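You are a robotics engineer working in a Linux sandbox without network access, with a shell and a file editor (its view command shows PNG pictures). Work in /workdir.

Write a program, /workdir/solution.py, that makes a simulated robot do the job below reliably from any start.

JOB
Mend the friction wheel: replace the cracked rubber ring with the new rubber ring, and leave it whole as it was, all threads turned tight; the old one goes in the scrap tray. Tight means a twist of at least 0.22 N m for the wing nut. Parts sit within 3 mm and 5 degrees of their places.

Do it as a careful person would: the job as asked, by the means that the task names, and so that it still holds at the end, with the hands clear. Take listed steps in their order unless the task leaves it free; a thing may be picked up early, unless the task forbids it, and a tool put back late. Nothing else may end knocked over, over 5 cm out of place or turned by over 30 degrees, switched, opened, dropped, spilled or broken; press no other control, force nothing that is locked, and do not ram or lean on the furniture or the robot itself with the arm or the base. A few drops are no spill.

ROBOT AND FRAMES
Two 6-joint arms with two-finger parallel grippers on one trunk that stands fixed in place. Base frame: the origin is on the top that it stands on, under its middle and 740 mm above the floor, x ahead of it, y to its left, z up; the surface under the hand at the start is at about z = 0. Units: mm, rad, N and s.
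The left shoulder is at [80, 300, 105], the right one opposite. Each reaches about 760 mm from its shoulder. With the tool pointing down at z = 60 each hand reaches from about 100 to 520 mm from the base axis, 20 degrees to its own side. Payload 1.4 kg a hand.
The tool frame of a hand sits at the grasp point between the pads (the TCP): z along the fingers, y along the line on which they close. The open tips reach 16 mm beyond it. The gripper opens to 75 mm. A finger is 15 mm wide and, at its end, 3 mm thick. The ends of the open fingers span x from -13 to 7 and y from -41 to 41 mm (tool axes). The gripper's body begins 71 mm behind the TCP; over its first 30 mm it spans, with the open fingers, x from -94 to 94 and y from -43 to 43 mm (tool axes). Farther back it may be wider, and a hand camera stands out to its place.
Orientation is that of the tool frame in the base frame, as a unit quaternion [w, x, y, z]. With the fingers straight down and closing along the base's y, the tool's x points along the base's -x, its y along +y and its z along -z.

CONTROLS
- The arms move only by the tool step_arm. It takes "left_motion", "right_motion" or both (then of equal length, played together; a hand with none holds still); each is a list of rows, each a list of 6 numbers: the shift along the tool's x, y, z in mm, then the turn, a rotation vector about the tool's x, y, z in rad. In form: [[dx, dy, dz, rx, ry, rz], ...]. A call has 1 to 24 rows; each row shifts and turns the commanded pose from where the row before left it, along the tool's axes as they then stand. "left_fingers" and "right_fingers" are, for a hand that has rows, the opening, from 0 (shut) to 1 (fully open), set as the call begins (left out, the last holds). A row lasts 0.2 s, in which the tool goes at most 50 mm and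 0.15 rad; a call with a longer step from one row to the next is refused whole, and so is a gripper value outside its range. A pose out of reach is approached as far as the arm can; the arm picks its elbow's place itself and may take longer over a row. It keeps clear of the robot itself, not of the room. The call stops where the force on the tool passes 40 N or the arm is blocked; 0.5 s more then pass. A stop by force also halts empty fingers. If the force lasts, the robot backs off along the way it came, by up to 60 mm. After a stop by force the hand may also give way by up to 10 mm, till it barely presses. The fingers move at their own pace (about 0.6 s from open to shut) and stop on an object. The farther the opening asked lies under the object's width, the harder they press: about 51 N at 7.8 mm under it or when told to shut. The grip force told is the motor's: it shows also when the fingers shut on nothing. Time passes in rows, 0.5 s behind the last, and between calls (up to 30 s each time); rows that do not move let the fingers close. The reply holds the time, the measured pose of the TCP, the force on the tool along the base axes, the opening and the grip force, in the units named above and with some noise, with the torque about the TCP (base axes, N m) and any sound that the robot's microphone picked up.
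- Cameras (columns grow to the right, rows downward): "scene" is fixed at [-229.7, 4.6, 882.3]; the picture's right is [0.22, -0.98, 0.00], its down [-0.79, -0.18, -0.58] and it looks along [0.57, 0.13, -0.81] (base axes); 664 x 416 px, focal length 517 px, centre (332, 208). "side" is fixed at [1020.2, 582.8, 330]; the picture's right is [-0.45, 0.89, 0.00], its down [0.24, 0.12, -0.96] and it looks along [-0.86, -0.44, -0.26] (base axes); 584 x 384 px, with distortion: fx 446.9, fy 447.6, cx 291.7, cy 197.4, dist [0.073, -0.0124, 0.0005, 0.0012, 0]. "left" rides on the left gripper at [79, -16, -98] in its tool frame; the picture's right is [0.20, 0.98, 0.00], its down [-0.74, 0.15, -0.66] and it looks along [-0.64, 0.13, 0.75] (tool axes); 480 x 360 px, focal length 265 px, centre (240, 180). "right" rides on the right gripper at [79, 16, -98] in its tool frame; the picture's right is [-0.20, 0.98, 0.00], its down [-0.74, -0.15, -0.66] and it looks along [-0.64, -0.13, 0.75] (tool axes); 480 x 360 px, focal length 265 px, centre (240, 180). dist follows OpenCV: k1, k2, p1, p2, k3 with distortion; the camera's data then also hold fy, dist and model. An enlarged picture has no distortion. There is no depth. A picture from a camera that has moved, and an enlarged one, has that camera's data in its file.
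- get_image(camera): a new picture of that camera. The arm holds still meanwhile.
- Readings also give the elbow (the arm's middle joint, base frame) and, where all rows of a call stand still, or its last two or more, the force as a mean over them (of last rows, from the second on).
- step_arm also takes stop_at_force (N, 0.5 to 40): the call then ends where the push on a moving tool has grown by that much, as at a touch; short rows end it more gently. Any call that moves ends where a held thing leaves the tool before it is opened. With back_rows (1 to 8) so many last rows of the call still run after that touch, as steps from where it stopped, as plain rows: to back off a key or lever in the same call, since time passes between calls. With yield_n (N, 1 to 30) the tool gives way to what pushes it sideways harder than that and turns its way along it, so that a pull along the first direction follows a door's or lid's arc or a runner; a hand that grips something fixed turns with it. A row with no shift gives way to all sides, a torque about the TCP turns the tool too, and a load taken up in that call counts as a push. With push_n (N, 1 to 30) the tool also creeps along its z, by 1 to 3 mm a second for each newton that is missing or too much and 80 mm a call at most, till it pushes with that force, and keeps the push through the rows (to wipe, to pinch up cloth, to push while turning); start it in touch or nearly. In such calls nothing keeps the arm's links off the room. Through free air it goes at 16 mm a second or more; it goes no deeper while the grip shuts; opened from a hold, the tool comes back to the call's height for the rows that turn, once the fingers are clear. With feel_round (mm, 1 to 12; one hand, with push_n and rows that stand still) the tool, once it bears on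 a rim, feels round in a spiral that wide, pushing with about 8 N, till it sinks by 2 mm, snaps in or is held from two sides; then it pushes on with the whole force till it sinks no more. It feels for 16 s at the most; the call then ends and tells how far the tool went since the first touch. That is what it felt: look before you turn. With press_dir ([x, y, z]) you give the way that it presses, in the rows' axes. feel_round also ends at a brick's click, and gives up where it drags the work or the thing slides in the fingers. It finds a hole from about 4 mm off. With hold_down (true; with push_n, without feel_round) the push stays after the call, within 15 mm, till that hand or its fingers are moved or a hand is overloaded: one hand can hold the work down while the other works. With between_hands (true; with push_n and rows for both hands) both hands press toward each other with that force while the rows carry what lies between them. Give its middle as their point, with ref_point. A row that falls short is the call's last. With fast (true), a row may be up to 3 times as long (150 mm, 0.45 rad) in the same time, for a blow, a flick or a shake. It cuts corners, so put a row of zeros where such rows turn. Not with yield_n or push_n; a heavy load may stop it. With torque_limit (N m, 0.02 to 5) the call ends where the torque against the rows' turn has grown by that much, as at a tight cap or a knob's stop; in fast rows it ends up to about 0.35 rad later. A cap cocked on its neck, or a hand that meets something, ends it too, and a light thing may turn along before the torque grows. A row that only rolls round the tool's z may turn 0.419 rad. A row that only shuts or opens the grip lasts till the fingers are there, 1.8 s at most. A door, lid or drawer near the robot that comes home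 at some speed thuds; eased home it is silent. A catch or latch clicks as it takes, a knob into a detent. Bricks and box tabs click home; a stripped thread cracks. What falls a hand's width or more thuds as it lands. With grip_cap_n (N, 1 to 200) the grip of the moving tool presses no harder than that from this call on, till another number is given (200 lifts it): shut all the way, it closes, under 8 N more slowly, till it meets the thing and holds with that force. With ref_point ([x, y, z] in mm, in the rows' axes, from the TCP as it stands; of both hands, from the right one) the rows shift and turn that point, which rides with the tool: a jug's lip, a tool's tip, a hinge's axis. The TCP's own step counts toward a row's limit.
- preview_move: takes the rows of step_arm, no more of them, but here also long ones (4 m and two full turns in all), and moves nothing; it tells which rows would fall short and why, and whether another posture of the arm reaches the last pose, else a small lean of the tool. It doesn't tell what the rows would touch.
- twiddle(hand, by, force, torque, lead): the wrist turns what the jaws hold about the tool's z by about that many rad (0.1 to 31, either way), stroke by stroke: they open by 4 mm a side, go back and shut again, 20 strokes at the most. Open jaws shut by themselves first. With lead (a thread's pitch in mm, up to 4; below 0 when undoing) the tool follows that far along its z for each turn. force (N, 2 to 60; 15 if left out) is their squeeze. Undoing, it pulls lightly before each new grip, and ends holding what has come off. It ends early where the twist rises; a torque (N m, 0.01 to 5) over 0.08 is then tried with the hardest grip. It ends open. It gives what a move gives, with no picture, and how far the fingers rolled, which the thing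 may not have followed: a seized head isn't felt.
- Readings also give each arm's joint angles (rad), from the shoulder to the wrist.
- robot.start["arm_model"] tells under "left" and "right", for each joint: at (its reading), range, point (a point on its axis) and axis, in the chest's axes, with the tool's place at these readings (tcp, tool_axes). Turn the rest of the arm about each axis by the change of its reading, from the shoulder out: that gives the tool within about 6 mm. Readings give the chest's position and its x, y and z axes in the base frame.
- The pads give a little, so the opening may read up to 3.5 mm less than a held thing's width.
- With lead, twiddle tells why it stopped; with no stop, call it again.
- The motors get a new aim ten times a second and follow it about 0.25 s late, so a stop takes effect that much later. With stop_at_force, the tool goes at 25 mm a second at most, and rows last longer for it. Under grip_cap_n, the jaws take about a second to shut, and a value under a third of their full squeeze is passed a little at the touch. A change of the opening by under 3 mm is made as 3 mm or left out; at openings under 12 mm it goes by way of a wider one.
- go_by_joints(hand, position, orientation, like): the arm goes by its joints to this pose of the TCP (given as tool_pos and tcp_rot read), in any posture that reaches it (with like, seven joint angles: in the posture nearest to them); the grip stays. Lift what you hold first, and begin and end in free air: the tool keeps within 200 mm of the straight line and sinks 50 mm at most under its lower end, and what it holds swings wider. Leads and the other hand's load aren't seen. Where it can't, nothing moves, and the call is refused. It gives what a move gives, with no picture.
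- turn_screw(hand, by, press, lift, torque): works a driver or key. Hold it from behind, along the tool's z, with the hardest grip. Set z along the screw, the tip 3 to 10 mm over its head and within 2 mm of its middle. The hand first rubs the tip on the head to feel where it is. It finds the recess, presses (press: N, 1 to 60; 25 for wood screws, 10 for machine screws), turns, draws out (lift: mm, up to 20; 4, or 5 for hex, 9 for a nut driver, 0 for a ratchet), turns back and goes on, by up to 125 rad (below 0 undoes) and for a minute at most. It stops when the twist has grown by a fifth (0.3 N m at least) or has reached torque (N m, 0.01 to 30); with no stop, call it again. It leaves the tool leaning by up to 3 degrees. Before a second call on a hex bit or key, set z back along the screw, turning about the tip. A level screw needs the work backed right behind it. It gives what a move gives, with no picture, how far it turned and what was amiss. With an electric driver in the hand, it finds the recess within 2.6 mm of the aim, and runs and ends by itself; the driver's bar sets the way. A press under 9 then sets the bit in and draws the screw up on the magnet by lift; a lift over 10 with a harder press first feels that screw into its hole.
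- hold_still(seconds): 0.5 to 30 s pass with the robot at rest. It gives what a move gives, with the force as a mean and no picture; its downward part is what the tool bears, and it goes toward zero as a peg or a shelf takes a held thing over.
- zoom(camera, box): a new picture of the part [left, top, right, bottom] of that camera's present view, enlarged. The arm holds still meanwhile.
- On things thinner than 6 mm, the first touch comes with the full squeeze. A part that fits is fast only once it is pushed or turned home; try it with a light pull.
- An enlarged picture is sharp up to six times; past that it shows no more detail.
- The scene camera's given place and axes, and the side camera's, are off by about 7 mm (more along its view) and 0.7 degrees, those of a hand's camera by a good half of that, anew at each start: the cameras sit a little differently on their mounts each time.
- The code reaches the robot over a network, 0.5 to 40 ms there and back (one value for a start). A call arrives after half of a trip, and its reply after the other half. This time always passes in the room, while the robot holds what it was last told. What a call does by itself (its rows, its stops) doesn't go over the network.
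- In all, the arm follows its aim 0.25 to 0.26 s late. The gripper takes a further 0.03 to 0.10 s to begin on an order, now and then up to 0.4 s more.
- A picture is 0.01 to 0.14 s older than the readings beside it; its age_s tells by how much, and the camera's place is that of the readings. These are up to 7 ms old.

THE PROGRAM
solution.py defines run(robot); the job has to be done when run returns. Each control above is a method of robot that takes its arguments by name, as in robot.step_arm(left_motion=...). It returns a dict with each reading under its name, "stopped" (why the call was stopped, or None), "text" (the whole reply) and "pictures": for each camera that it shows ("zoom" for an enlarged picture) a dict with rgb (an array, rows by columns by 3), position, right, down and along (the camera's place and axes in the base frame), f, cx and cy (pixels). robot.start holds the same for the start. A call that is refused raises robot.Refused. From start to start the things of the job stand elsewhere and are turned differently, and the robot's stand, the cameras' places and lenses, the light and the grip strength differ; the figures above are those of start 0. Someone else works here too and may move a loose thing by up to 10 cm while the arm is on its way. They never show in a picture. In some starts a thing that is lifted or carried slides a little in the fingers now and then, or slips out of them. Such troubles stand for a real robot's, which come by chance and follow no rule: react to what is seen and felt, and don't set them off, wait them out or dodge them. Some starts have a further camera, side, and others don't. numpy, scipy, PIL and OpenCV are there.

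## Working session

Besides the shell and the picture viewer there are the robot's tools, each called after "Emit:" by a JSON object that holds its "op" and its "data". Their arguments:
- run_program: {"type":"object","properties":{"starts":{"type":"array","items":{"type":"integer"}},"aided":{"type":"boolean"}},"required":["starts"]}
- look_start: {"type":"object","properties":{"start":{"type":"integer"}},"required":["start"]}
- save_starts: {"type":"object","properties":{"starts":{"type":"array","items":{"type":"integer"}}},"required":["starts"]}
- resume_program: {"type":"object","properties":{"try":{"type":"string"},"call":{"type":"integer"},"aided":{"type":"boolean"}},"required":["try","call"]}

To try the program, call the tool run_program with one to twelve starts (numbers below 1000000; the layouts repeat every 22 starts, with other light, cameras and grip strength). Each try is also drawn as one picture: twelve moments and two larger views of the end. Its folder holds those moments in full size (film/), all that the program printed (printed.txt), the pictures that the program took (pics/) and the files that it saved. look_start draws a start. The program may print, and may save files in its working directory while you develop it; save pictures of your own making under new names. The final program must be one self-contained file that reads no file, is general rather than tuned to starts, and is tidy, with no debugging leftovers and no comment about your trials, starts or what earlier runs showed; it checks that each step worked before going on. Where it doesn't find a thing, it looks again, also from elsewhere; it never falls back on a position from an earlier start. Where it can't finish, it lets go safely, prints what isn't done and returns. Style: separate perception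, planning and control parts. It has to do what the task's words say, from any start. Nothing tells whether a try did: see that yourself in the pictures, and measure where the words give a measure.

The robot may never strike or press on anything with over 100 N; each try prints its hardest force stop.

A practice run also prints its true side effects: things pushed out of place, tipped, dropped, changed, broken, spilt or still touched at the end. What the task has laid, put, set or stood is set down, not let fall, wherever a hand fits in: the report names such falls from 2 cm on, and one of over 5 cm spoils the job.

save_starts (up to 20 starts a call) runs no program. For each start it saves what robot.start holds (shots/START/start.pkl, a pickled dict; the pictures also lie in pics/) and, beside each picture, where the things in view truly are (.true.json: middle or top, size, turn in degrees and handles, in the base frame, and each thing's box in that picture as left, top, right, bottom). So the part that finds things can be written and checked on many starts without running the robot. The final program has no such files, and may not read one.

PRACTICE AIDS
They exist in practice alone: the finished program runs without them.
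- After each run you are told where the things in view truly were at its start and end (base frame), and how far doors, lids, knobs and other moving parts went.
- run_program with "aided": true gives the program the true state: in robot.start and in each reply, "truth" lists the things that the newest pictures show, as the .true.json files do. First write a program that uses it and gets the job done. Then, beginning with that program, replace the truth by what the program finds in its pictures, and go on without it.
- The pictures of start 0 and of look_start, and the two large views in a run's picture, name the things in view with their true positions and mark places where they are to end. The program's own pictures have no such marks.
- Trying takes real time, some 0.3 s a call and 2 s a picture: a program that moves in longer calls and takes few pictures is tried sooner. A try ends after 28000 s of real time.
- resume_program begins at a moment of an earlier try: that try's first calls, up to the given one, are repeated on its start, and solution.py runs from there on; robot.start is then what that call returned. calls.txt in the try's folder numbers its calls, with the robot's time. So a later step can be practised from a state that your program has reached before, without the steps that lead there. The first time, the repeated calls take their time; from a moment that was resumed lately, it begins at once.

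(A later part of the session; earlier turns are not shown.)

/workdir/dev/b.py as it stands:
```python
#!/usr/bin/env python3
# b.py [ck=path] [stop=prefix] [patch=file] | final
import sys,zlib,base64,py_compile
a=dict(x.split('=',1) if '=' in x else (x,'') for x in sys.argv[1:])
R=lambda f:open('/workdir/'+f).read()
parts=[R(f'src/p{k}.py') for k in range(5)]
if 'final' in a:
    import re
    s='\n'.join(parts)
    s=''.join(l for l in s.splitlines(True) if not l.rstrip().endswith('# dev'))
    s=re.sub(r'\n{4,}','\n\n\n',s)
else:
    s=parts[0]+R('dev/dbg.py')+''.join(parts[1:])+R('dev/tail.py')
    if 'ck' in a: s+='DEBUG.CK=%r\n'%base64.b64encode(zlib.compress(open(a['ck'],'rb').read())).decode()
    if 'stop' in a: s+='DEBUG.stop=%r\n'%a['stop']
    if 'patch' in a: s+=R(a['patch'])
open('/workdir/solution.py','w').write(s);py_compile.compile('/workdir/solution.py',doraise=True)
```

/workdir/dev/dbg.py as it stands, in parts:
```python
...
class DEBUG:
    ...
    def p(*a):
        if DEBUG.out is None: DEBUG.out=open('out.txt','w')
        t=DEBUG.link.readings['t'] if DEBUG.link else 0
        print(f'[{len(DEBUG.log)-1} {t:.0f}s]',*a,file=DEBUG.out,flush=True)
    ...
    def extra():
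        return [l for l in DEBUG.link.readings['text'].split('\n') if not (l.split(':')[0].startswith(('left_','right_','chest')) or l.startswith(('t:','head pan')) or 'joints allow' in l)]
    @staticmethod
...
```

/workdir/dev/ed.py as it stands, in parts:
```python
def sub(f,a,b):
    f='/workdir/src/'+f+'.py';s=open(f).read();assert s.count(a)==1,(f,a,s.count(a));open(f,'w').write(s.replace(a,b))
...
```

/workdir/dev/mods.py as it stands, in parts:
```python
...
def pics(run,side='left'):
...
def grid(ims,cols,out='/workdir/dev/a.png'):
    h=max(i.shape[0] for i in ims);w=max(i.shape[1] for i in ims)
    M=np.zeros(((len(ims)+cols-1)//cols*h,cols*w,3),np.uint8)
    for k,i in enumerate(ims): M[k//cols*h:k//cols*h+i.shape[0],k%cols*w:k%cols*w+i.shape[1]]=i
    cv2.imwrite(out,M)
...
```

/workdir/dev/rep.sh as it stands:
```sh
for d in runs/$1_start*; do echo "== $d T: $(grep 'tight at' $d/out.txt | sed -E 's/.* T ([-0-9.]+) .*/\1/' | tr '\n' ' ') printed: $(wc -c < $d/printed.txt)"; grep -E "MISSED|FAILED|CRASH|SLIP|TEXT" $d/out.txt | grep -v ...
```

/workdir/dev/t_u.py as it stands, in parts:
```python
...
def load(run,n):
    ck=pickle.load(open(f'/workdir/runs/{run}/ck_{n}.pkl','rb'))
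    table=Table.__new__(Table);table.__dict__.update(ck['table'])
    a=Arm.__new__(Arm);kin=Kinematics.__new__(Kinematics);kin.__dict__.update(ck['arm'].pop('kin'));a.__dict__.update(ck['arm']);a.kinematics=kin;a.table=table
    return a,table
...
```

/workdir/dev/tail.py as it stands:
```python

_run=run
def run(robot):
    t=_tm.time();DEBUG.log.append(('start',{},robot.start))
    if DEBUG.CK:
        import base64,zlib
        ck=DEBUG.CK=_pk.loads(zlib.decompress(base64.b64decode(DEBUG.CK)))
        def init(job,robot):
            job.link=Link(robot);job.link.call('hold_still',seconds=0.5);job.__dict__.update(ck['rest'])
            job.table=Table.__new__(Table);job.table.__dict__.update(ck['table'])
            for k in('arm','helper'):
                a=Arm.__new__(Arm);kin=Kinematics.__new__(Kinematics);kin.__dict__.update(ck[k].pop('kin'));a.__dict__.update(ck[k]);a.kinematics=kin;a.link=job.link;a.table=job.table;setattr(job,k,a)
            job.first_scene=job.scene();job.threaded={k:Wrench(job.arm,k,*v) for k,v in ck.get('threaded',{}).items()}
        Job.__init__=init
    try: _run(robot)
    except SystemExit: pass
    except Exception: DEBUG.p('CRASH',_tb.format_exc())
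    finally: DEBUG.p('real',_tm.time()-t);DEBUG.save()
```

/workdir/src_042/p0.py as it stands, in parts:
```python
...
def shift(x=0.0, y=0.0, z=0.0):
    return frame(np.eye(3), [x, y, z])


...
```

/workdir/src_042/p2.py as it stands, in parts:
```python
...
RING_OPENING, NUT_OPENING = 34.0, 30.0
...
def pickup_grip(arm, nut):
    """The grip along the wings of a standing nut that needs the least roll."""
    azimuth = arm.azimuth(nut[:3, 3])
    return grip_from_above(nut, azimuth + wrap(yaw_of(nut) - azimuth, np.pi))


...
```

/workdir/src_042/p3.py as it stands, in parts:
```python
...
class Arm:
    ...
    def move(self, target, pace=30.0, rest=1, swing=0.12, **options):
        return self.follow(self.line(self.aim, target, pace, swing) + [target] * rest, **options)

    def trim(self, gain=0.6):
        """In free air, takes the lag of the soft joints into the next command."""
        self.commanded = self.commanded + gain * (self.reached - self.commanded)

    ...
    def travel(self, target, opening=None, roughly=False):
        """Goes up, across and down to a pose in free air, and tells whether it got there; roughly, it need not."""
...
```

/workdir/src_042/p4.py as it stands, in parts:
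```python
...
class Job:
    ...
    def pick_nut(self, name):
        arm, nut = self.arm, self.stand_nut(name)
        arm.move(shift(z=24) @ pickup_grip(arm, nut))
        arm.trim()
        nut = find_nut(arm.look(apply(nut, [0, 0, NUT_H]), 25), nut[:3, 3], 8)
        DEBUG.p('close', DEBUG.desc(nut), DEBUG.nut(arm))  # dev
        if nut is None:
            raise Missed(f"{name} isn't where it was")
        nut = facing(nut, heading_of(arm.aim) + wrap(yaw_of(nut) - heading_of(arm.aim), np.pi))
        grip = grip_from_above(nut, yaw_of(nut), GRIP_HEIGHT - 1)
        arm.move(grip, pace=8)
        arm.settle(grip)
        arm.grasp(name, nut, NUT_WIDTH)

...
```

```bash
cd /workdir && sh dev/rep.sh 043 | cut -c1-250; grep -n "TEXT" runs/043_start73/out.txt | cut -c1-260
```

```text
== runs/043_start146 T: 0.66 0.62 0.53 0.69 0.65 0.61  printed: 0
== runs/043_start151 T: 0.55 0.57 0.58 0.65 0.6 0.59  printed: 0
== runs/043_start152 T: 0.8 0.73 0.55 0.64 0.59 0.69  printed: 0
== runs/043_start153 T: 0.68 0.57 0.57 0.71 0.53 0.53  printed: 0
[259 500s] MISSED the new ring isn't where it was
== runs/043_start154 T: 0.68 0.61 0.54 0.76 0.68 0.6  printed: 0
== runs/043_start155 T: 0.67 0.62 0.71 0.62 0.69 0.69  printed: 0
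== runs/043_start156 T: 0.73 0.53 0.53 0.73 0.63 0.56  printed: 0
== runs/043_start157 T: 0.62 0.57 0.81 0.74 0.56 0.56  printed: 0
== runs/043_start158 T: 0.53 0.66 0.58 0.59 0.53 0.73  printed: 0
== runs/043_start159 T: 0.75 0.61 0.55 0.54 0.59 0.66  printed: 0
== runs/043_start160 T: 0.6 0.69 0.53 0.59 0.57 0.67  printed: 0
[157 341s] SLIP nut 2 [345.5 104.4  14.5] yaw -35 tilt 0.1 None
[157 341s] MISSED the nut 2 slipped out of the fingers
[158 342s] TEXT ['stopped in row 1 (left hand): the held thing left the tool; the commanded pose is now the measured one'] 0.0
== runs/043_start73 T: 0.66 0.75 0.54 0.8 0.8 0.59  printed: 0
[395 708s] TEXT ['stops so far: 1, the hardest at 40 N', 'stopped in row 1 (left hand): the force on the tool passed its limit at 40 N (the readings are from after the stop); the commanded p
[396 709s] MISSED the fingers didn't meet the nut 2
253:[395 708s] TEXT ['stops so far: 1, the hardest at 40 N', 'stopped in row 1 (left hand): the force on the tool passed its limit at 40 N (the readings are from after the stop); the commanded pose is now the measured one'] 35.3
254:[396 709s] TEXT ['stops so far: 1, the hardest at 40 N'] 75.1
256:[397 711s] TEXT ['stops so far: 1, the hardest at 40 N'] 75.1
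257:[398 713s] TEXT ['stops so far: 1, the hardest at 40 N'] 29.9
260:[400 714s] TEXT ['stops so far: 1, the hardest at 40 N'] 29.9
263:[402 716s] TEXT ['stops so far: 1, the hardest at 40 N'] 29.9
264:[403 717s] TEXT ['stops so far: 1, the hardest at 40 N'] 29.9
265:[404 717s] TEXT ['stops so far: 1, the hardest at 40 N'] 29.9
266:[405 718s] TEXT ['stops so far: 1, the hardest at 40 N'] 29.9
267:[406 719s] TEXT ['stops so far: 1, the hardest at 40 N'] 29.9
268:[407 720s] TEXT ['stops so far: 1, the hardest at 40 N'] 15.3
269:[408 722s] TEXT ['stops so far: 1, the hardest at 40 N'] 15.3
270:[409 727s] TEXT ['stops so far: 1, the hardest at 40 N'] 15.3
273:[411 728s] TEXT ['stops so far: 1, the hardest at 40 N'] 15.3
274:[412 729s] TEXT ['stops so far: 1, the hardest at 40 N'] 15.3
277:[414 730s] TEXT ['stops so far: 1, the hardest at 40 N'] 15.3
278:[415 730s] TEXT ['stops so far: 1, the hardest at 40 N'] 15.3
281:[417 732s] TEXT ['stops so far: 1, the hardest at 40 N'] 15.3
282:[418 732s] TEXT ['stops so far: 1, the hardest at 40 N'] 15.3
283:[419 733s] TEXT ['stops so far: 1, the hardest at 40 N'] 15.3
284:[420 734s] TEXT ['stops so far: 1, the hardest at 40 N'] 15.3
285:[421 735s] TEXT ['stops so far: 1, the hardest at 40 N'] 15.3
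286:[422 735s] TEXT ['stops so far: 1, the hardest at 40 N'] 15.3
287:[423 736s] TEXT ['stops so far: 1, the hardest at 40 N'] 15.3
289:[424 742s] TEXT ['stops so far: 1, the hardest at 40 N'] 15.3
290:[425 742s] TEXT ['stops so far: 1, the hardest at 40 N'] 15.3
291:[426 743s] TEXT ['stops so far: 1, the hardest at 40 N'] 15.1
293:[427 747s] TEXT ['stops so far: 1, the hardest at 40 N'] 30.2
295:[428 751s] TEXT ['stops so far: 1, the hardest at 40 N'] 15.3
297:[429 754s] TEXT ['stops so far: 1, the hardest at 40 N'] 30.2
299:[430 758s] TEXT ['stops so far: 1, the hardest at 40 N'] 15.5
301:[431 762s] TEXT ['stops so far: 1, the hardest at 40 N'] 30.4
303:[432 765s] TEXT ['stops so far: 1, the hardest at 40 N'] 15.3
305:[433 769s] TEXT ['stops so far: 1, the hardest at 40 N'] 30.2
307:[434 772s] TEXT ['stops so far: 1, the hardest at 40 N'] 15.1
309:[435 776s] TEXT ['stops so far: 1, the hardest at 40 N'] 30.2
311:[436 780s] TEXT ['stops so far: 1, the hardest at 40 N'] 15.1
313:[437 783s] TEXT ['stops so far: 1, the hardest at 40 N'] 30.2
315:[438 787s] TEXT ['stops so far: 1, the hardest at 40 N'] 15.1
317:[439 790s] TEXT ['stops so far: 1, the hardest at 40 N'] 30.1
319:[440 794s] TEXT ['stops so far: 1, the hardest at 40 N'] 14.6
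321:[441 798s] TEXT ['stops so far: 1, the hardest at 40 N'] 30.4
323:[442 801s] TEXT ['stops so far: 1, the hardest at 40 N'] 14.4
325:[443 805s] TEXT ['stops so far: 1, the hardest at 40 N'] 30.4
327:[444 808s] TEXT ['stops so far: 1, the hardest at 40 N'] 14.4
329:[445 812s] TEXT ['stops so far: 1, the hardest at 40 N'] 30.4
331:[446 816s] TEXT ['stops so far: 1, the hardest at 40 N'] 14.4
333:[447 819s] TEXT ['stops so far: 1, the hardest at 40 N'] 30.4
335:[448 825s] TEXT ['stops so far: 1, the hardest at 40 N'] 13.3
336:[449 826s] TEXT ['stops so far: 1, the hardest at 40 N'] 13.3
338:[450 829s] TEXT ['stops so far: 1, the hardest at 40 N'] 30.4
341:[452 833s] TEXT ['stops so far: 1, the hardest at 40 N'] 13.9
344:[454 836s] TEXT ['stops so far: 1, the hardest at 40 N'] 13.9
347:[456 839s] TEXT ['stops so far: 1, the hardest at 40 N'] 13.9
350:[458 841s] TEXT ['stops so far: 1, the hardest at 40 N'] 13.9
353:[460 844s] TEXT ['stops so far: 1, the hardest at 40 N'] 13.9
356:[462 846s] TEXT ['stops so far: 1, the hardest at 40 N'] 13.9
358:[463 847s] TEXT ['stops so far: 1, the hardest at 40 N'] 13.9
361:[464 848s] TEXT ['stops so far: 1, the hardest at 40 N'] 29.9
363:[465 850s] TEXT ['stops so far: 1, the hardest at 40 N'] 29.9
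364:[466 852s] TEXT ['stops so far: 1, the hardest at 40 N'] 29.9
367:[468 854s] TEXT ['stops so far: 1, the hardest at 40 N'] 29.9
368:[469 858s] TEXT ['stops so far: 1, the hardest at 40 N'] 29.9
371:[471 859s] TEXT ['stops so far: 1, the hardest at 40 N'] 29.9
372:[472 862s] TEXT ['stops so far: 1, the hardest at 40 N'] 75.1
374:[475 869s] TEXT ['stops so far: 1, the hardest at 40 N'] 48.1
375:[477 874s] TEXT ['stops so far: 1, the hardest at 40 N'] 48.1
376:[478 875s] TEXT ['stops so far: 1, the hardest at 40 N'] 48.1
377:[479 875s] TEXT ['stops so far: 1, the hardest at 40 N'] 48.1
378:[480 876s] TEXT ['stops so far: 1, the hardest at 40 N'] 48.1
379:[481 877s] TEXT ['stops so far: 1, the hardest at 40 N'] 48.1
380:[482 878s] TEXT ['stops so far: 1, the hardest at 40 N'] 48.1
381:[483 878s] TEXT ['stops so far: 1, the hardest at 40 N'] 48.1
382:[484 879s] TEXT ['stops so far: 1, the hardest at 40 N'] 48.1
383:[485 880s] TEXT ['stops so far: 1, the hardest at 40 N'] 48.1
384:[486 880s] TEXT ['stops so far: 1, the hardest at 40 N'] 48.1
385:[487 881s] TEXT ['stops so far: 1, the hardest at 40 N'] 48.1
386:[488 882s] TEXT ['stops so far: 1, the hardest at 40 N'] 48.1
387:[489 882s] TEXT ['stops so far: 1, the hardest at 40 N'] 48.1
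388:[490 883s] TEXT ['stops so far: 1, the hardest at 40 N'] 48.1
389:[491 884s] TEXT ['stops so far: 1, the hardest at 40 N'] 48.1
390:[492 885s] TEXT ['stops so far: 1, the hardest at 40 N'] 48.1
391:[493 885s] TEXT ['stops so far: 1, the hardest at 40 N'] 48.1
392:[494 886s] TEXT ['stops so far: 1, the hardest at 40 N'] 48.1
394:[495 887s] TEXT ['stops so far: 1, the hardest at 40 N'] 48.1
395:[496 888s] TEXT ['stops so far: 1, the hardest at 40 N'] 34.0
396:[497 890s] TEXT ['stops so far: 1, the hardest at 40 N'] 34.0
398:[498 891s] TEXT ['stops so far: 1, the hardest at 40 N'] 34.0
399:[499 895s] TEXT ['stops so far: 1, the hardest at 40 N'] 33.7
400:[500 895s] TEXT ['stops so far: 1, the hardest at 40 N'] 33.7
401:[501 896s] TEXT ['stops so far: 1, the hardest at 40 N'] 33.7
402:[502 897s] TEXT ['stops so far: 1, the hardest at 40 N'] 33.7
403:[503 898s] TEXT ['stops so far: 1, the hardest at 40 N'] 33.7
404:[504 898s] TEXT ['stops so far: 1, the hardest at 40 N'] 33.7
405:[505 899s] TEXT ['stops so far: 1, the hardest at 40 N'] 33.7
406:[506 900s] TEXT ['stops so far: 1, the hardest at 40 N'] 33.7
407:[507 900s] TEXT ['stops so far: 1, the hardest at 40 N'] 33.7
409:[508 902s] TEXT ['stops so far: 1, the hardest at 40 N'] 49.5
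410:[509 904s] TEXT ['stops so far: 1, the hardest at 40 N'] 49.7
411:[510 908s] TEXT ['stops so far: 1, the hardest at 40 N'] 74.5
413:[513 916s] TEXT ['stops so far: 1, the hardest at 40 N'] 47.5
414:[515 920s] TEXT ['stops so far: 1, the hardest at 40 N'] 47.5
415:[516 921s] TEXT ['stops so far: 1, the hardest at 40 N'] 47.5
416:[517 922s] TEXT ['stops so far: 1, the hardest at 40 N'] 47.5
417:[518 923s] TEXT ['stops so far: 1, the hardest at 40 N'] 47.5
418:[519 923s] TEXT ['stops so far: 1, the hardest at 40 N'] 47.5
419:[520 924s] TEXT ['stops so far: 1, the hardest at 40 N'] 47.5
420:[521 925s] TEXT ['stops so far: 1, the hardest at 40 N'] 47.5
421:[522 926s] TEXT ['stops so far: 1, the hardest at 40 N'] 47.5
422:[523 926s] TEXT ['stops so far: 1, the hardest at 40 N'] 47.5
423:[524 927s] TEXT ['stops so far: 1, the hardest at 40 N'] 47.5
424:[525 928s] TEXT ['stops so far: 1, the hardest at 40 N'] 47.5
425:[526 928s] TEXT ['stops so far: 1, the hardest at 40 N'] 47.5
426:[527 929s] TEXT ['stops so far: 1, the hardest at 40 N'] 47.5
427:[528 930s] TEXT ['stops so far: 1, the hardest at 40 N'] 47.5
428:[529 930s] TEXT ['stops so far: 1, the hardest at 40 N'] 47.5
429:[530 931s] TEXT ['stops so far: 1, the hardest at 40 N'] 47.5
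430:[531 932s] TEXT ['stops so far: 1, the hardest at 40 N'] 47.7
432:[532 933s] TEXT ['stops so far: 1, the hardest at 40 N'] 47.5
433:[533 934s] TEXT ['stops so far: 1, the hardest at 40 N'] 34.4
434:[534 936s] TEXT ['stops so far: 1, the hardest at 40 N'] 34.4
436:[535 942s] TEXT ['stops so far: 1, the hardest at 40 N'] 34.4
437:[536 944s] TEXT ['stops so far: 1, the hardest at 40 N'] 34.4
438:[537 945s] TEXT ['stops so far: 1, the hardest at 40 N'] 34.4
439:[538 946s] TEXT ['stops so far: 1, the hardest at 40 N'] 34.4
440:[539 946s] TEXT ['stops so far: 1, the hardest at 40 N'] 34.4
441:[540 947s] TEXT ['stops so far: 1, the hardest at 40 N'] 34.4
442:[541 948s] TEXT ['stops so far: 1, the hardest at 40 N'] 34.4
443:[542 949s] TEXT ['stops so far: 1, the hardest at 40 N'] 34.4
444:[543 949s] TEXT ['stops so far: 1, the hardest at 40 N'] 34.4
446:[544 950s] TEXT ['stops so far: 1, the hardest at 40 N'] 50.2
447:[545 952s] TEXT ['stops so far: 1, the hardest at 40 N'] 50.2
448:[546 956s] TEXT ['stops so far: 1, the hardest at 40 N'] 75.1
450:[549 962s] TEXT ['stops so far: 1, the hardest at 40 N'] 75.1
453:[551 963s] TEXT ['stops so far: 1, the hardest at 40 N'] 75.1
454:[552 964s] TEXT ['stops so far: 1, the hardest at 40 N'] 75.1
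455:[553 965s] TEXT ['stops so far: 1, the hardest at 40 N'] 75.1
456:[554 966s] TEXT ['stops so far: 1, the hardest at 40 N'] 75.1
457:[555 966s] TEXT ['stops so far: 1, the hardest at 40 N'] 75.1
458:[556 968s] TEXT ['stops so far: 1, the hardest at 40 N'] 14.8
459:[557 970s] TEXT ['stops so far: 1, the hardest at 40 N'] 14.8
460:[558 975s] TEXT ['stops so far: 1, the hardest at 40 N'] 14.0
461:[559 976s] TEXT ['stops so far: 1, the hardest at 40 N'] 14.0
468:[563 978s] TEXT ['stops so far: 1, the hardest at 40 N'] 14.0
469:[564 978s] TEXT ['stops so far: 1, the hardest at 40 N'] 14.0
470:[565 979s] TEXT ['stops so far: 1, the hardest at 40 N'] 14.0
471:[566 980s] TEXT ['stops so far: 1, the hardest at 40 N'] 14.0
472:[567 980s] TEXT ['stops so far: 1, the hardest at 40 N'] 14.0
473:[568 981s] TEXT ['stops so far: 1, the hardest at 40 N'] 14.0
474:[569 982s] TEXT ['stops so far: 1, the hardest at 40 N'] 14.0
475:[570 983s] TEXT ['stops so far: 1, the hardest at 40 N'] 14.0
476:[571 983s] TEXT ['stops so far: 1, the hardest at 40 N'] 14.0
477:[572 984s] TEXT ['stops so far: 1, the hardest at 40 N'] 13.9
478:[573 985s] TEXT ['stops so far: 1, the hardest at 40 N'] 13.9
480:[574 990s] TEXT ['stops so far: 1, the hardest at 40 N'] 13.0
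481:[575 991s] TEXT ['stops so far: 1, the hardest at 40 N'] 13.0
482:[576 992s] TEXT ['stops so far: 1, the hardest at 40 N'] 13.0
484:[577 996s] TEXT ['stops so far: 1, the hardest at 40 N'] 29.9
486:[578 999s] TEXT ['stops so far: 1, the hardest at 40 N'] 14.2
488:[579 1004s] TEXT ['stops so far: 1, the hardest at 40 N'] 30.2
490:[580 1007s] TEXT ['stops so far: 1, the hardest at 40 N'] 14.4
492:[581 1011s] TEXT ['stops so far: 1, the hardest at 40 N'] 30.4
494:[582 1014s] TEXT ['stops so far: 1, the hardest at 40 N'] 14.4
496:[583 1018s] TEXT ['stops so far: 1, the hardest at 40 N'] 30.4
498:[584 1022s] TEXT ['stops so far: 1, the hardest at 40 N'] 14.4
500:[585 1026s] TEXT ['stops so far: 1, the hardest at 40 N'] 30.4
502:[586 1029s] TEXT ['stops so far: 1, the hardest at 40 N'] 14.4
504:[587 1033s] TEXT ['stops so far: 1, the hardest at 40 N'] 30.4
506:[588 1037s] TEXT ['stops so far: 1, the hardest at 40 N'] 14.2
508:[589 1041s] TEXT ['stops so far: 1, the hardest at 40 N'] 30.2
510:[590 1044s] TEXT ['stops so far: 1, the hardest at 40 N'] 14.4
512:[591 1048s] TEXT ['stops so far: 1, the hardest at 40 N'] 30.4
514:[592 1052s] TEXT ['stops so far: 1, the hardest at 40 N'] 14.4
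516:[593 1056s] TEXT ['stops so far: 1, the hardest at 40 N'] 30.4
518:[594 1059s] TEXT ['stops so far: 1, the hardest at 40 N'] 14.4
520:[595 1063s] TEXT ['stops so far: 1, the hardest at 40 N'] 30.4
522:[596 1067s] TEXT ['stops so far: 1, the hardest at 40 N'] 14.2
524:[597 1071s] TEXT ['stops so far: 1, the hardest at 40 N'] 30.2
526:[598 1076s] TEXT ['stops so far: 1, the hardest at 40 N'] 13.9
527:[599 1077s] TEXT ['stops so far: 1, the hardest at 40 N'] 13.9
529:[600 1081s] TEXT ['stops so far: 1, the hardest at 40 N'] 29.9
532:[602 1084s] TEXT ['stops so far: 1, the hardest at 40 N'] 14.0
534:[603 1086s] TEXT ['stops so far: 1, the hardest at 40 N'] 14.0
536:[604 1087s] TEXT ['stops so far: 1, the hardest at 40 N'] 14.0
538:[605 1088s] TEXT ['stops so far: 1, the hardest at 40 N'] 14.0
540:[606 1089s] TEXT ['stops so far: 1, the hardest at 40 N'] 14.0
543:[607 1090s] TEXT ['stops so far: 1, the hardest at 40 N'] 30.1
545:[608 1091s] TEXT ['stops so far: 1, the hardest at 40 N'] 30.1
546:[609 1092s] TEXT ['stops so far: 1, the hardest at 40 N'] 30.1
547:[610 1094s] TEXT ['stops so far: 1, the hardest at 40 N'] 30.1
549:[612 1097s] TEXT ['stops so far: 1, the hardest at 40 N'] 30.1
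551:[614 1098s] TEXT ['stops so far: 1, the hardest at 40 N'] 30.1
552:[615 1099s] TEXT ['stops so far: 1, the hardest at 40 N'] 30.1
553:[616 1100s] TEXT ['stops so far: 1, the hardest at 40 N'] 30.1
555:[618 1104s] TEXT ['stops so far: 1, the hardest at 40 N'] 13.5
557:[619 1105s] TEXT ['stops so far: 1, the hardest at 40 N'] 13.7
560:[620 1106s] TEXT ['stops so far: 1, the hardest at 40 N'] 29.5
562:[621 1107s] TEXT ['stops so far: 1, the hardest at 40 N'] 29.5
563:[622 1108s] TEXT ['stops so far: 1, the hardest at 40 N'] 29.5
564:[623 1110s] TEXT ['stops so far: 1, the hardest at 40 N'] 29.5
566:[625 1112s] TEXT ['stops so far: 1, the hardest at 40 N'] 29.5
568:[627 1113s] TEXT ['stops so far: 1, the hardest at 40 N'] 29.5
569:[628 1115s] TEXT ['stops so far: 1, the hardest at 40 N'] 29.5
570:[629 1115s] TEXT ['stops so far: 1, the hardest at 40 N'] 29.5
572:[631 1119s] TEXT ['stops so far: 1, the hardest at 40 N'] 13.7
574:[632 1120s] TEXT ['stops so far: 1, the hardest at 40 N'] 13.7
577:[633 1121s] TEXT ['stops so far: 1, the hardest at 40 N'] 29.7
579:[634 1122s] TEXT ['stops so far: 1, the hardest at 40 N'] 29.7
580:[635 1123s] TEXT ['stops so far: 1, the hardest at 40 N'] 29.7
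581:[636 1125s] TEXT ['stops so far: 1, the hardest at 40 N'] 29.7
583:[638 1128s] TEXT ['stops so far: 1, the hardest at 40 N'] 29.7
585:[640 1129s] TEXT ['stops so far: 1, the hardest at 40 N'] 29.7
586:[641 1130s] TEXT ['stops so far: 1, the hardest at 40 N'] 29.7
588:[643 1134s] TEXT ['stops so far: 1, the hardest at 40 N'] 13.0
591:[645 1137s] TEXT ['stops so far: 1, the hardest at 40 N'] 13.0
594:[647 1139s] TEXT ['stops so far: 1, the hardest at 40 N'] 13.0
596:[648 1140s] TEXT ['stops so far: 1, the hardest at 40 N'] 13.0
599:[649 1141s] TEXT ['stops so far: 1, the hardest at 40 N'] 29.9
601:[650 1143s] TEXT ['stops so far: 1, the hardest at 40 N'] 29.9
602:[651 1145s] TEXT ['stops so far: 1, the hardest at 40 N'] 74.7
605:[653 1146s] TEXT ['stops so far: 1, the hardest at 40 N'] 74.7
606:[654 1148s] TEXT ['stops so far: 1, the hardest at 40 N'] 74.7
607:[655 1150s] TEXT ['stops so far: 1, the hardest at 40 N'] 74.7
608:[656 1151s] TEXT ['stops so far: 1, the hardest at 40 N'] 75.1
609:[657 1152s] TEXT ['stops so far: 1, the hardest at 40 N'] 75.1
610:[658 1154s] TEXT ['stops so far: 1, the hardest at 40 N'] 75.1
```

```bash
cd /workdir && sed -i "s/l.startswith(('t:','head pan'))/l.startswith(('t:','head pan','stops so far'))/" dev/dbg.py; grep -v "~\|TEXT \['stops so far: 1, the hardest at 40 N'\]" runs/043_start73/out.txt | sed -n '/screw nut 2 back/,/check that nut 1/p' | cut -c1-200; cat > /tmp/v.py <<'EOF'
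exec(open('/workdir/dev/mods.py').read())
L=pickle.load(open('runs/043_start73/log.pkl','rb'))
for i in range(390,398):
    c,a,r=L[i];print(i,c,len(a.get('left_motion',[])),a.get('left_fingers'),r['left_tool_pos'],r['left_contact_force'],r['left_opening'],r['t'])
P=pics('043_start73')
ims=[p.rgb[...,::-1].copy() for p in P if 385<=p.index<=404];print([p.index for p in P if 385<=p.index<=404])
grid(ims,3)
EOF
python /tmp/v.py
```

```text
[377 683s] ===== screw nut 2 back on (ck 6)
[380 688s] locate nut 2 None None
[383 693s] locate nut 2 None None
[387 697s] search nut 2 0.46 0.84 [240.7 110.4   0. ] yaw 125 tilt 0.0 []
[389 703s] close [240.2 110.2   3.2] yaw 123 tilt 0.0 None
[395 708s] TEXT ['stops so far: 1, the hardest at 40 N', 'stopped in row 1 (left hand): the force on the tool passed its limit at 40 N (the readings are from after the stop); the commanded pose is now
[396 709s] MISSED the fingers didn't meet the nut 2
[399 713s] locate nut 2 [239.6 109.6   2.7] yaw 126 tilt 0.0 None
[401 714s] close [239.2 108.8   2.4] yaw 126 tilt 0.0 None
[410 727s] refit [ 1.5 -0.2 -1.9  0.  -0.6  0. ]
[413 729s] stud [-0.2 -1.2  0. ]
[416 730s] stud [-0.2 -1.8  0. ]
[423 736s] nut gap -2.5  o 15.3 F [1.2 1.7 6.2] T 0.0 p [-0.5 -1.7 -2.8] h 110 None
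[426 743s] pull 0.4  o 15.1 F [-1.   1.1 -5.7] T 0.02 p [ 0.7  2.8 -3.8] h -90 None
[463 847s] tight at 48.6  o 13.9 F [ 1.1  0.  -0.5] T 0.75 p [371.7 135.2  69.2] h 37 None
[464 848s] ===== screw nut 3 back on (ck 5)
[467 852s] locate nut 3 None None
[470 858s] locate nut 3 None None
[474 862s] search nut 3 0.85 0.80 [266.2 151.7   8.2] yaw -5 tilt 99.0 []
[494 886s] stray 0.83 [-0.2 -1.5] lean -0.00 room 29 gap 0.7  o 48.1 F [ 0.  -0.7  8.9] T 0.05 p [265.2 134.7  16.7] h -56 None
[497 890s] stray up  o 34.0 F [ 0.5  0.  -0.9] T 0.0 p [264.9 134.8  94.1] h -56 None
[507 900s] set down nut 3 gap 1.8  o 33.7 F [-0.9 -1.3  7.9] T -0.02 p [247.4 125.7  17.9] h -102 None
[512 908s] search nut 3 0.95 0.84 [258.8 137.9   8.2] yaw -50 tilt 99.0 []
[531 932s] stray 0.90 [ 2.2 -0.8] lean -0.60 room 64 gap 3.5  o 47.7 F [-1.8 -0.8  5.8] T 0.05 p [247.2 125.3  19.5] h -97 None
[534 936s] stray up  o 34.4 F [ 0.6 -1.1 -1.6] T -0.05 p [248.6 125.   97.8] h -98 None
[543 949s] set down nut 3 gap 1.7  o 34.4 F [-3.5 -2.2  7.5] T 0.04 p [245.3 124.9  21.6] h 83 None
[548 956s] search nut 3 0.65 0.79 [245.5 129.7   0. ] yaw 115 tilt 0.0 []
[550 962s] close [245.8 128.6   2.9] yaw 114 tilt 0.0 None
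[560 976s] refit [ 2.   0.2 -4.5 -0.  -0.9 -0. ]
[561 976s] stud [-0.6 -0.1  0. ]
[562 976s] stud [-0.6 -0.   0. ]
[573 985s] nut gap -5.0  o 13.9 F [1.  0.  7.3] T 0.01 p [-0.4 -1.9 -1.9] h 110 None
[576 992s] pull 0.5  o 13.0 F [-1.5  1.7 -5.2] T 0.02 p [0.8 2.2 0.3] h -90 None
[606 1089s] tight at 48.7  o 14.0 F [-8.7 -0.4 -0.7] T 0.54 p [447.2 154.9  68.2] h 62 None
[607 1090s] ===== check that nut 1 is tight (ck 4)
390 step_arm 4 None [245.4, 111.1, 28.1] [0.9, -0.7, 2.9] 75.1 704.2
391 step_arm 1 None [245.9, 112.4, 27.8] [0.2, -1.0, 5.6] 75.1 704.9
392 step_arm 1 None [245.6, 111.9, 27.5] [-0.2, -1.9, 9.3] 74.9 705.6
393 step_arm 1 None [246.1, 112.9, 27.1] [-0.4, -2.9, 10.5] 74.9 706.5
394 step_arm 1 None [245.9, 112.9, 26.7] [0.5, -3.4, 15.7] 74.9 707.2
395 step_arm 3 0.0 [240.6, 118.0, 19.7] [1.3, -1.7, -0.2] 35.3 708.1
396 step_arm 2 0.9986666666666667 [240.1, 117.5, 19.4] [-0.5, -0.4, 1.1] 75.1 709.2
397 step_arm 7 None [240.4, 117.9, 97.3] [1.0, 0.2, -1.6] 75.1 711.1
[386, 387, 389, 399, 401]
```

View /workdir/dev/a.png

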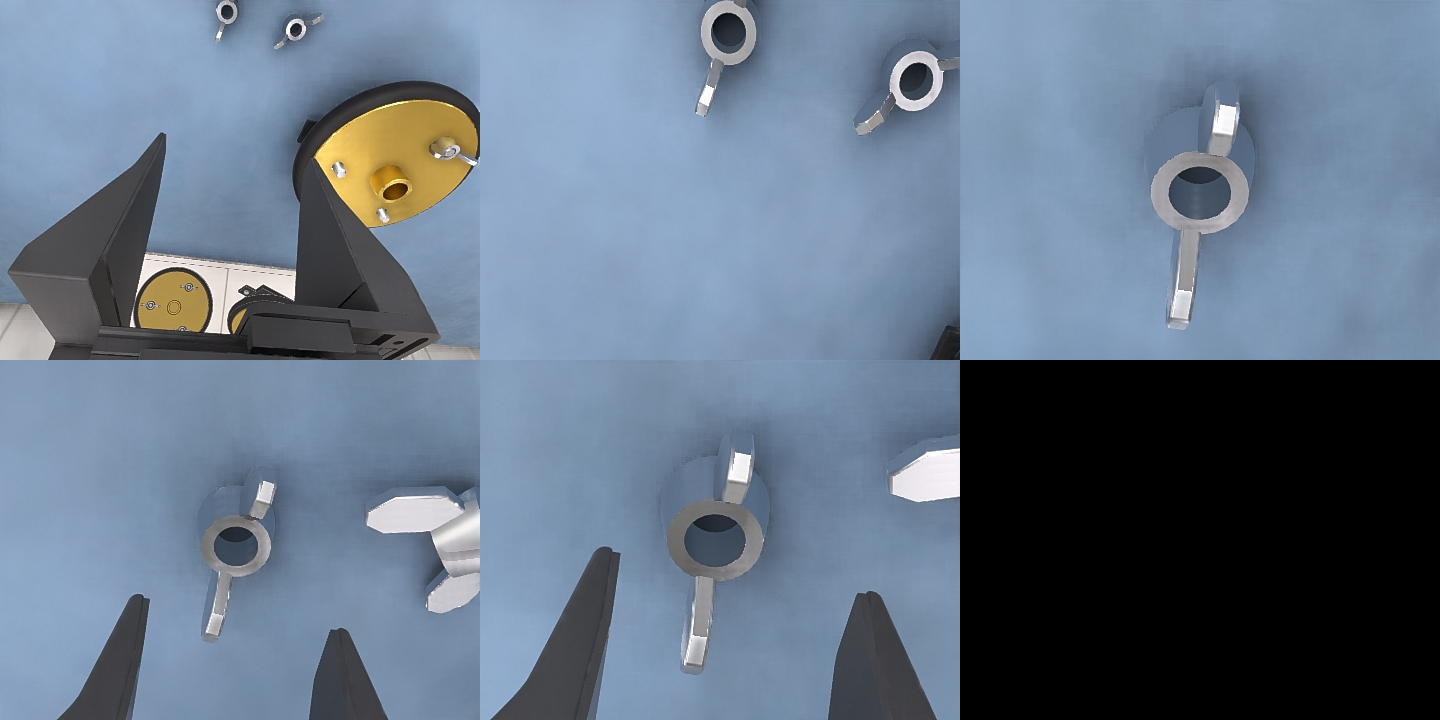

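```bash
cd /workdir && grep -v "~" runs/043_start160/out.txt | sed -n '/take off nut 2/,/take off nut 3/p' | cut -c1-170; cat > /tmp/v.py <<'EOF'
import pickle
L=pickle.load(open('runs/043_start160/log.pkl','rb'))
for i in range(148,161):
    c,a,r=L[i];print(i,c,len(a.get('left_motion',[])),a.get('left_fingers'),r.get('left_tool_pos'),r.get('left_contact_force'),r.get('left_opening'),r.get('t'),(r.get('stopped') or '')[:50])
EOF
python /tmp/v.py; grep -n "^def pickup_grip" -A22 src/p2.py
```

```text
[118 224s] ===== take off nut 2 (ck 13)
[121 228s] stud [131  31  14  10  26   0] [132  32  30  24  32   0] [-0.7 -0.6  0.2]
[124 230s] wings 45.0 49.23383474337237 None
[126 234s] wings 45.0 51.02755391909329 None
[154 335s] off at 56.2  o 14.6 F [-0.8 -1.4 -1.5] T 0.01 p [407.6 165.8  96.5] h 89 None
[155 335s] refit [-0.6  0.3  0.2  0.   0.5  0. ]
[155 335s] bow 8 [407.  165.1 102.9] [345.2 104.6 100. ]
[157 341s] SLIP nut 2 [345.5 104.4  14.5] yaw -35 tilt 0.1 None
[157 341s] MISSED the nut 2 slipped out of the fingers
[158 342s] TEXT ['stopped in row 1 (left hand): the held thing left the tool; the commanded pose is now the measured one'] 0.0
[161 343s] search nut 2 0.65 0.82 [343.4 101.8   0. ] yaw 135 tilt 0.0 []
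[161 343s] ===== take off nut 3 (ck 12)
148 step_arm 15 0.4 [406.0, 163.8, 71.5] [0.8, -0.4, 0.5] 30.4 315.0 
149 step_arm 13 0.0 [407.5, 167.0, 69.9] [-2.0, 1.1, -7.1] 14.6 318.4 
150 step_arm 15 0.4 [407.5, 163.6, 73.7] [2.8, -1.0, 0.2] 30.5 323.1 
151 step_arm 13 0.0 [407.3, 166.8, 70.9] [-0.8, 0.1, -6.7] 14.6 326.5 
152 step_arm 15 0.4 [406.9, 163.8, 72.9] [-2.5, 1.2, 0.2] 30.5 331.0 
153 step_arm 13 0.0 [407.7, 166.5, 79.8] [0.5, 0.9, 0.5] 14.6 334.4 
154 step_arm 2 None [407.9, 166.2, 95.2] [-0.8, -1.4, -1.5] 14.6 335.4 
155 zoom 0 None None None None None 
156 step_arm 22 None [344.4, 103.3, 33.9] [-0.3, 0.4, -0.5] 14.6 340.7 
157 step_arm 1 None [345.5, 103.0, 30.2] [-0.2, 1.1, -0.1] 3.6 341.4 
158 step_arm 6 None [344.4, 103.1, 30.9] [2.7, -1.7, 0.1] 0.0 341.8 stopped in row 1 (left hand): the held thing left 
159 step_arm 5 1.0 [311.6, 127.4, 119.6] [1.0, 0.0, -0.5] 74.9 343.4 
160 get_image 0 None None None None None 
272:def pickup_grip(arm, nut):
273-    """The grip along the wings of a standing nut that needs the least roll."""
274-    azimuth = arm.azimuth(nut[:3, 3])
275-    return grip_from_above(nut, azimuth + wrap(yaw_of(nut) - azimuth, np.pi))
276-
277-
278-def stands_ready(arm, table, name):
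279-    """Whether a nut stands on the bare table with room for the fingers."""
280-    fingers = apply(pickup_grip(arm, table.things[name]), finger_points(NUT_OPENING))
281-    return table.lies_free(name) and table.finger_room(fingers, name) > 2
282-
283-
284-def ring_in_hand(lean, side):
285-    """A ring's pose in the tool's frame when its wall is gripped on this side."""
286-    tool = tool_down(np.zeros(3), 0.0, lean)
287-    return invert(shift(*([0, side * RING_WALL_R, RING_H / 2 + 1] - 10 * tool[:3, 2])) @ tool)
288-
289-
290-def best_turn(arm, table, name, place, held, opening):
291-    """Of the turns of a held thing at a place, the reachable one that leaves the hand the most room."""
292-    headroom, choices = table.headroom(), []
293-    for roll in np.radians(np.arange(-90, 91, 10)):
294-        pose = facing(place, arm.azimuth(place[:3, 3]) + roll - heading_of(invert(held)))
```

```bash
cd /workdir && cat > /tmp/e.py <<'EOF'
exec(open('/workdir/dev/ed.py').read())
sub('p4','''        arm.move(shift(z=24) @ pickup_grip(arm, nut))
        arm.trim()
''','''        arm.travel(shift(z=24) @ pickup_grip(arm, nut), NUT_OPENING)
''')
EOF
python /tmp/e.py; sed -n '/^class Table/,/^def pickup_grip/p' src/p2.py
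```

```text
class Table:
    """The known things, and the cells of the grid that are seen to hold nothing tall."""

    def __init__(self, shoulders):
        self.shoulders = shoulders
        self.forget()

    def forget(self):
        self.things = {}
        self.low = np.any([apart(GRID, shoulder) < 150 for shoulder in self.shoulders], 0)

    def note(self, picture):
        self.low |= from_above(picture, "table", 0)

    def place(self, name, pose):
        self.things[name] = pose
        self.low |= self.distance(name, GRID) < 25

    def shun(self, name, point):
        """Keeps a thing away from a point where it can't be set down."""
        self.low &= apart(GRID, point) > max(RADII[name], 30)

    def position(self, name):
        return self.things[name][:3, 3]

    def distance(self, name, points):
        if name == "tray":
            return np.abs(apply(invert(self.things[name]), points)[..., :2]).max(-1) - TRAY_HALF
        return apart(points, self.position(name)) - RADII[name]

    def room(self, points, but):
        """How far these points are from the known things."""
        return np.min([self.distance(name, points) for name in self.things if name not in but], 0)

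    def lies_free(self, name):
        """Whether a thing lies level on the bare table, clear of the others."""
        pose = self.things[name]
        return pose[2, 3] < 12 and tilt_of(pose) < 0.08 and self.room(pose[:3, 3], [name]) > RADII[name] + 8

    def hulls(self, name, ground):
        """What may be taken for a stray nut that lies on the table or, with the ground at its height, on the plate."""
        things = self.things
        nut = round_hull((0, 0), (12, 0), (WING_R + 4, 10), (WING_R + 4, 21))
        hulls = [apply(things[other], nut) for other in NUTS if other != name]
        if ground > DISC_TOP:
            studs = [round_hull(stud, (HOLE_R, NUT_SEAT), (HOLE_R, STUD_TOP + 1)) for stud in STUDS]
            off_plate = np.array([(PLATE_R - 1, NUT_SEAT), (2 * PLATE_R, NUT_SEAT)])
            return hulls + [apply(things["wheel"], stud) for stud in studs] + ring_hulls(things["wheel"], off_plate)
        tray = [(x * (TRAY_HALF + 5), y * (TRAY_HALF + 5), z) for x in (-1, 1) for y in (-1, 1) for z in (15, TRAY_RIM)]
        wheel = round_hull((0, 0), (RING_R + 3, DISC_TOP), (RING_R + 3, PLATE_SEAT), (PLATE_R - 15, STUD_TOP))
        return hulls + [apply(things["tray"], tray), apply(things["wheel"], wheel)] + ring_hulls(things["new ring"])

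    def finger_room(self, points, but):
        """How far sideways the nearest of these points is from anything that stands higher than it."""
        rooms = [np.inf]
        for name in self.things.keys() & SOLIDS.keys() - {but}:
            local = apply(invert(self.things[name]), points)
            for middle, inner, outer, top in SOLIDS[name]:
                beside = local[local[:, 2] < top - 4, :2] - middle
                radii = np.linalg.norm(beside, np.inf if name == "tray" else 2, axis=1)
                rooms.extend(np.maximum(inner - radii, radii - outer))
        return min(rooms)

    def clearance(self, ignored):
        """For each cell, how far it is from any unseen patch that is wider than so many cells, its corners included."""
        unseen = cv2.morphologyEx((~self.low).astype(np.uint8), cv2.MORPH_OPEN, np.ones((3, 3), np.uint8))
        cores = cv2.erode(unseen, np.ones((ignored, ignored), np.uint8))
        wide = unseen & cv2.dilate(cores, np.ones((2 * ignored - 1, 2 * ignored - 1), np.uint8))
        return np.minimum(CELL * cv2.distanceTransform(1 - wide, cv2.DIST_L2, 5), apart(GRID, [0, 0]) - MAST_R)

    def in_the_open(self, point):
        """Whether a point of the table is seen to be clear of tall things and of the robot."""
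        return self.clearance(7)[cells(point)] > 0 and apart(point, [[0, 0, 0], *self.shoulders]).min() > 130

    def headroom(self):
        return self.clearance(15)

    def corridor_room(self, name, points, headings):
        """The room beside a hand that leans in low, from these headings, on a thing at these points."""
        corridor = points + np.multiply.outer([0, 50, 100, 150], direction(headings))
        return np.minimum(self.room(corridor, [name, "plate's place"]), self.clearance(7)[cells(corridor)] + 15).min(0)

    def parking_place(self, name, near, shoulders, reach):
        """The free place for a thing that lies nearest to a point and within reach of these shoulders."""
        room, footing = self.room(GRID, [name]) - RADII[name], self.clearance(7) - RADII[name]
        headroom = self.headroom()
        distances = np.array([apart(GRID, shoulder) for shoulder in shoulders])
        for squeeze in (0, 10, 20):
            free = (room > 37 - squeeze) & (footing > 30 - squeeze) & (headroom > BERTH - squeeze)
            free &= (distances.min(0) > 205 - squeeze) & (distances.max(0) < reach + squeeze)
            if free.any():
                return GRID[free][apart(GRID[free], near).argmin()]
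        return None

    def skirting(self, poses, shoulder):
        """A path, bowed in towards the shoulder if it would pass nearer to something tall than its ends lie."""
        points, headroom = np.array([pose[:3, 3] for pose in poses]), self.headroom()
        radii = apart(points, shoulder)
        inwards = (shoulder - points) * [1, 1, 0] / radii[:, None]
        wanted = np.minimum(np.linspace(*headroom[cells(points[[0, -1]])], len(points)), BERTH)
        arch, choices = np.sin(np.linspace(0, np.pi, len(points))).clip(0), []
        for bow in np.linspace(0, 0.45, 6) * apart(points[0], points[-1]):
            shifts = inwards * np.clip(radii - 240, 0, bow * arch)[:, None]
            choices.append(Choice((wanted - headroom[cells(points + shifts)]).max() + 0.2 * bow, shifts))
        DEBUG.bow = np.linalg.norm(cheapest(choices), axis=1).max()  # dev
        return [shift(*offset) @ pose for offset, pose in zip(cheapest(choices), poses)]


def cells(points):
    indices = np.round((np.asarray(points) - GRID[0, 0])[..., :2] / CELL).astype(int)
    return tuple(np.moveaxis(np.clip(indices, 0, np.array(GRID.shape[:2]) - 1), -1, 0))


def finger_points(opening):
    """Points on the outer faces of the fingers, in the tool's frame; the edges far from the camera slope far out."""
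    near = [(6, 2, TIP), (6, 7, -8), (8, 10, -22), (10, 11, -27)]
    far = [(-5 - 1.1 * back, 2 + 0.13 * back, TIP - back) for back in range(0, 81, 8)]
    return np.array([(x, side * (opening / 2 + y), z) for side in (-1, 1) for x, y, z in near + far])


def grip_from_above(part, heading, height=GRIP_HEIGHT):
    """The tool pose that is square on a nut or on the plate's hub."""
    return facing(part, heading) @ tool_down([0, 0, height], 0.0)


def pickup_grip(arm, nut):
```

```bash
cd /workdir && sed -n '/^def best_turn/,$p' src/p2.py
```

```text
def best_turn(arm, table, name, place, held, opening):
    """Of the turns of a held thing at a place, the reachable one that leaves the hand the most room."""
    headroom, choices = table.headroom(), []
    for roll in np.radians(np.arange(-90, 91, 10)):
        pose = facing(place, arm.azimuth(place[:3, 3]) + roll - heading_of(invert(held)))
        tool = pose @ invert(held)
        room = table.finger_room(apply(tool, finger_points(opening)), name)
        overhead = np.clip(HAND_R + 50 - headroom[cells(apply(tool, HAND_POINTS))], 0, None).mean()
        choices.append(Choice(10 * abs(roll) + 2 * max(0, 25 - room) + 10 * max(0, -room) + overhead, pose))
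    for choice in sorted(choices, key=lambda choice: choice.cost):
        if all(arm.solve(shift(z=rise) @ choice.plan @ invert(held), margin=0.03) is not None for rise in (45, -8)):
            return choice
    return Choice(np.inf, None)


def plan_ring_move(arm, table, name, source, target):
    """The grasp that suits both places best, with the ring's turn at the source; None if there is none."""
    best_cost, best = np.inf, None
    for lean in (0.0, 0.15, 0.3, 0.45, 0.55, 0.65, 0.72):
        for side in (-1, 1):
            held = ring_in_hand(lean, side)
            if 40 * lean < best_cost:
                pick, put = (best_turn(arm, table, name, place, held, RING_OPENING) for place in (source, target))
                if 40 * lean + pick.cost + put.cost < best_cost:
                    best_cost, best = 40 * lean + pick.cost + put.cost, (held, pick.plan)
                    DEBUG.plan = (lean, side, round(pick.cost), round(put.cost))  # dev
    return best


# A fallen nut is taken by the tips of its wings with a leaning hand, which then rolls half round to stand it up.
RIGHTING_LEANS, RIGHTING_ROLL = (-0.6, 0.8), np.radians(105)
BOSS, WING_TIPS = np.array([0, 0, 8.0]), np.array([0, 0, 15.7])
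NutGrip = namedtuple("NutGrip", "tool opening")


def ground_under(nut):
    return NUT_SEAT if nut[2, 3] > DISC_TOP else 0.0


def nut_grip(nut, angle, lean, ahead=0.0):
    """The grip with the fingertips on the ground. Along the wings it closes on the boss, across them on their tips."""
    across, heading = abs(np.sin(angle)), yaw_of(nut) + angle
    middle, opening = apply(nut, BOSS + across * (WING_TIPS - BOSS)), 32 + 16 * across
    tool = tool_down(middle + ahead * direction(heading), heading, lean) @ shift(x=-6 * lean)
    spare = apply(tool, finger_points(opening))[:, 2].min() - ground_under(nut)
    return NutGrip(tool @ shift(z=spare / np.cos(lean)), opening)


def righting_grip(nut):
    return nut_grip(nut, -np.pi / 2, RIGHTING_LEANS[0])


def righted(tool):
    """The pose in which a righting grip sets its nut down."""
    return tool_down(at_height(tool[:3, 3], 22), heading_of(tool) + np.pi, RIGHTING_LEANS[1])


def can_right(arm, table, name):
    tool = righting_grip(table.things[name]).tool
    return (all(arm.solve(shift(z=rise) @ pose) is not None for pose in (tool, righted(tool)) for rise in (-5, 80))
            and table.corridor_room(name, table.position(name), heading_of(tool)) > 35)


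def plan_nut_grip(arm, table, name, failed):
    """The reachable grip on a stray nut that leaves the fingers the most room and is unlike the failed tool poses."""
    nut, choices = table.things[name], []
    fallen = tilt_of(nut) > 1
    if fallen and not failed and can_right(arm, table, name):
        return righting_grip(nut)
    for angle, lean, ahead in itertools.product(np.arange(24) * np.pi / 12, (-0.3, 0.0, 0.3, 0.55, 0.75), (-4, 0, 4)):
        grip = nut_grip(nut, angle, lean, ahead)
        swept = np.r_[finger_points(grip.opening), finger_points(grip.opening - 14)]
        room = table.finger_room(apply(grip.tool, swept), name)
        awkward = 6 * abs(lean) + abs(ahead) + 3 * abs(np.sin(2 * angle)) + 2 * abs(abs(np.sin(angle)) - fallen)
        like_failed = sum(np.allclose(grip.tool[:3, :3], tool[:3, :3], atol=0.2) for tool in failed)
        if room > -4:
            choices.append(Choice(awkward + 8 * like_failed - 1.5 * min(room, 8), grip))
    for _, grip in sorted(choices, key=lambda choice: choice.cost):
        if all(arm.solve(shift(z=rise) @ grip.tool, margin=0.08) is not None for rise in (-15, 56)):
            return grip
    return None


def plan_righting_place(arm, table, name):
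    """Where and how to lay the fallen nut in the hand so that there is room to stand it up."""
    points, choices = GRID[np.abs(apart(GRID, arm.kinematics.shoulder) - 290) < 80], []
    lying = tool_down(np.zeros(3), 0.0) @ arm.load
    for side in (-1, 1):
        headings = arm.azimuth(points.T) + side * RIGHTING_ROLL
        costs = apart(points, arm.position) - 10 * np.minimum(table.corridor_room(name, points, headings), 70)
        best = costs.argmin()
        pose = grounded(flat(points[best], headings[best] + np.pi / 2 - yaw_of(lying)) @ shift(*-lying[:3, 3]) @ lying)
        choices.append(Choice(costs[best] + 1000 * (arm.solve(arm.holding_at(pose)) is None), pose))
    return cheapest(choices)
```

```bash
cd /workdir && python dev/b.py ck=runs/043_start73/ck_6.pkl stop="check that nut 1" && sed -n '376,380p' runs/043_start73/calls.txt | cut -c1-120
```

```text
376 681.8 s step_arm
377 683.1 s step_arm
378 684.4 s step_arm
379 688.0 s step_arm
380 688.0 s zoom
```

Emit:
{"op": "resume_program", "data": {"try": "043_start73", "call": 377}}

```text
start 73: the program ran to its end; ended at 988 s after 148 calls; force stops 0; side effects: none; picture: runs/044_start73/film.png
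truly, at the start (base frame, mm): new rubber ring middle [205.0, -6.0, 8.0], turned -135.0 degrees; clamp plate middle [403.0, 163.0, 56.0], turned -135.0 degrees; wing nut middle [371.0, 131.0, 59.0], turned -135.0 degrees; wing nut middle [447.0, 151.0, 59.0], turned -135.0 degrees; wing nut middle [391.0, 206.0, 59.0], turned -135.0 degrees; cracked rubber ring middle [403.0, 163.0, 38.0], turned -135.0 degrees; scrap top [531.0, 432.0, 4.0], turned -110.0 degrees; scrap tray middle [531.0, 432.0, 15.0], turned -110.0 degrees; leaflet middle [625.0, -74.0, 133.0], turned -133.0 degrees
truly, at the end (base frame, mm): new rubber ring middle [403.0, 163.0, 38.0], turned -99.0 degrees; clamp plate middle [403.0, 163.0, 56.0], turned -135.0 degrees; wing nut middle [371.0, 131.0, 58.0], turned 35.0 degrees; wing nut middle [447.0, 151.0, 58.0], turned -138.0 degrees; wing nut middle [391.0, 206.0, 58.0], turned -132.0 degrees; cracked rubber ring middle [523.0, 432.0, 12.0], turned -69.0 degrees; scrap top [531.0, 432.0, 4.0], turned -110.0 degrees; leaflet middle [625.0, -74.0, 133.0], turned -133.0 degrees; scrap tray middle [531.0, 432.0, 15.0], turned -110.0 degrees
```

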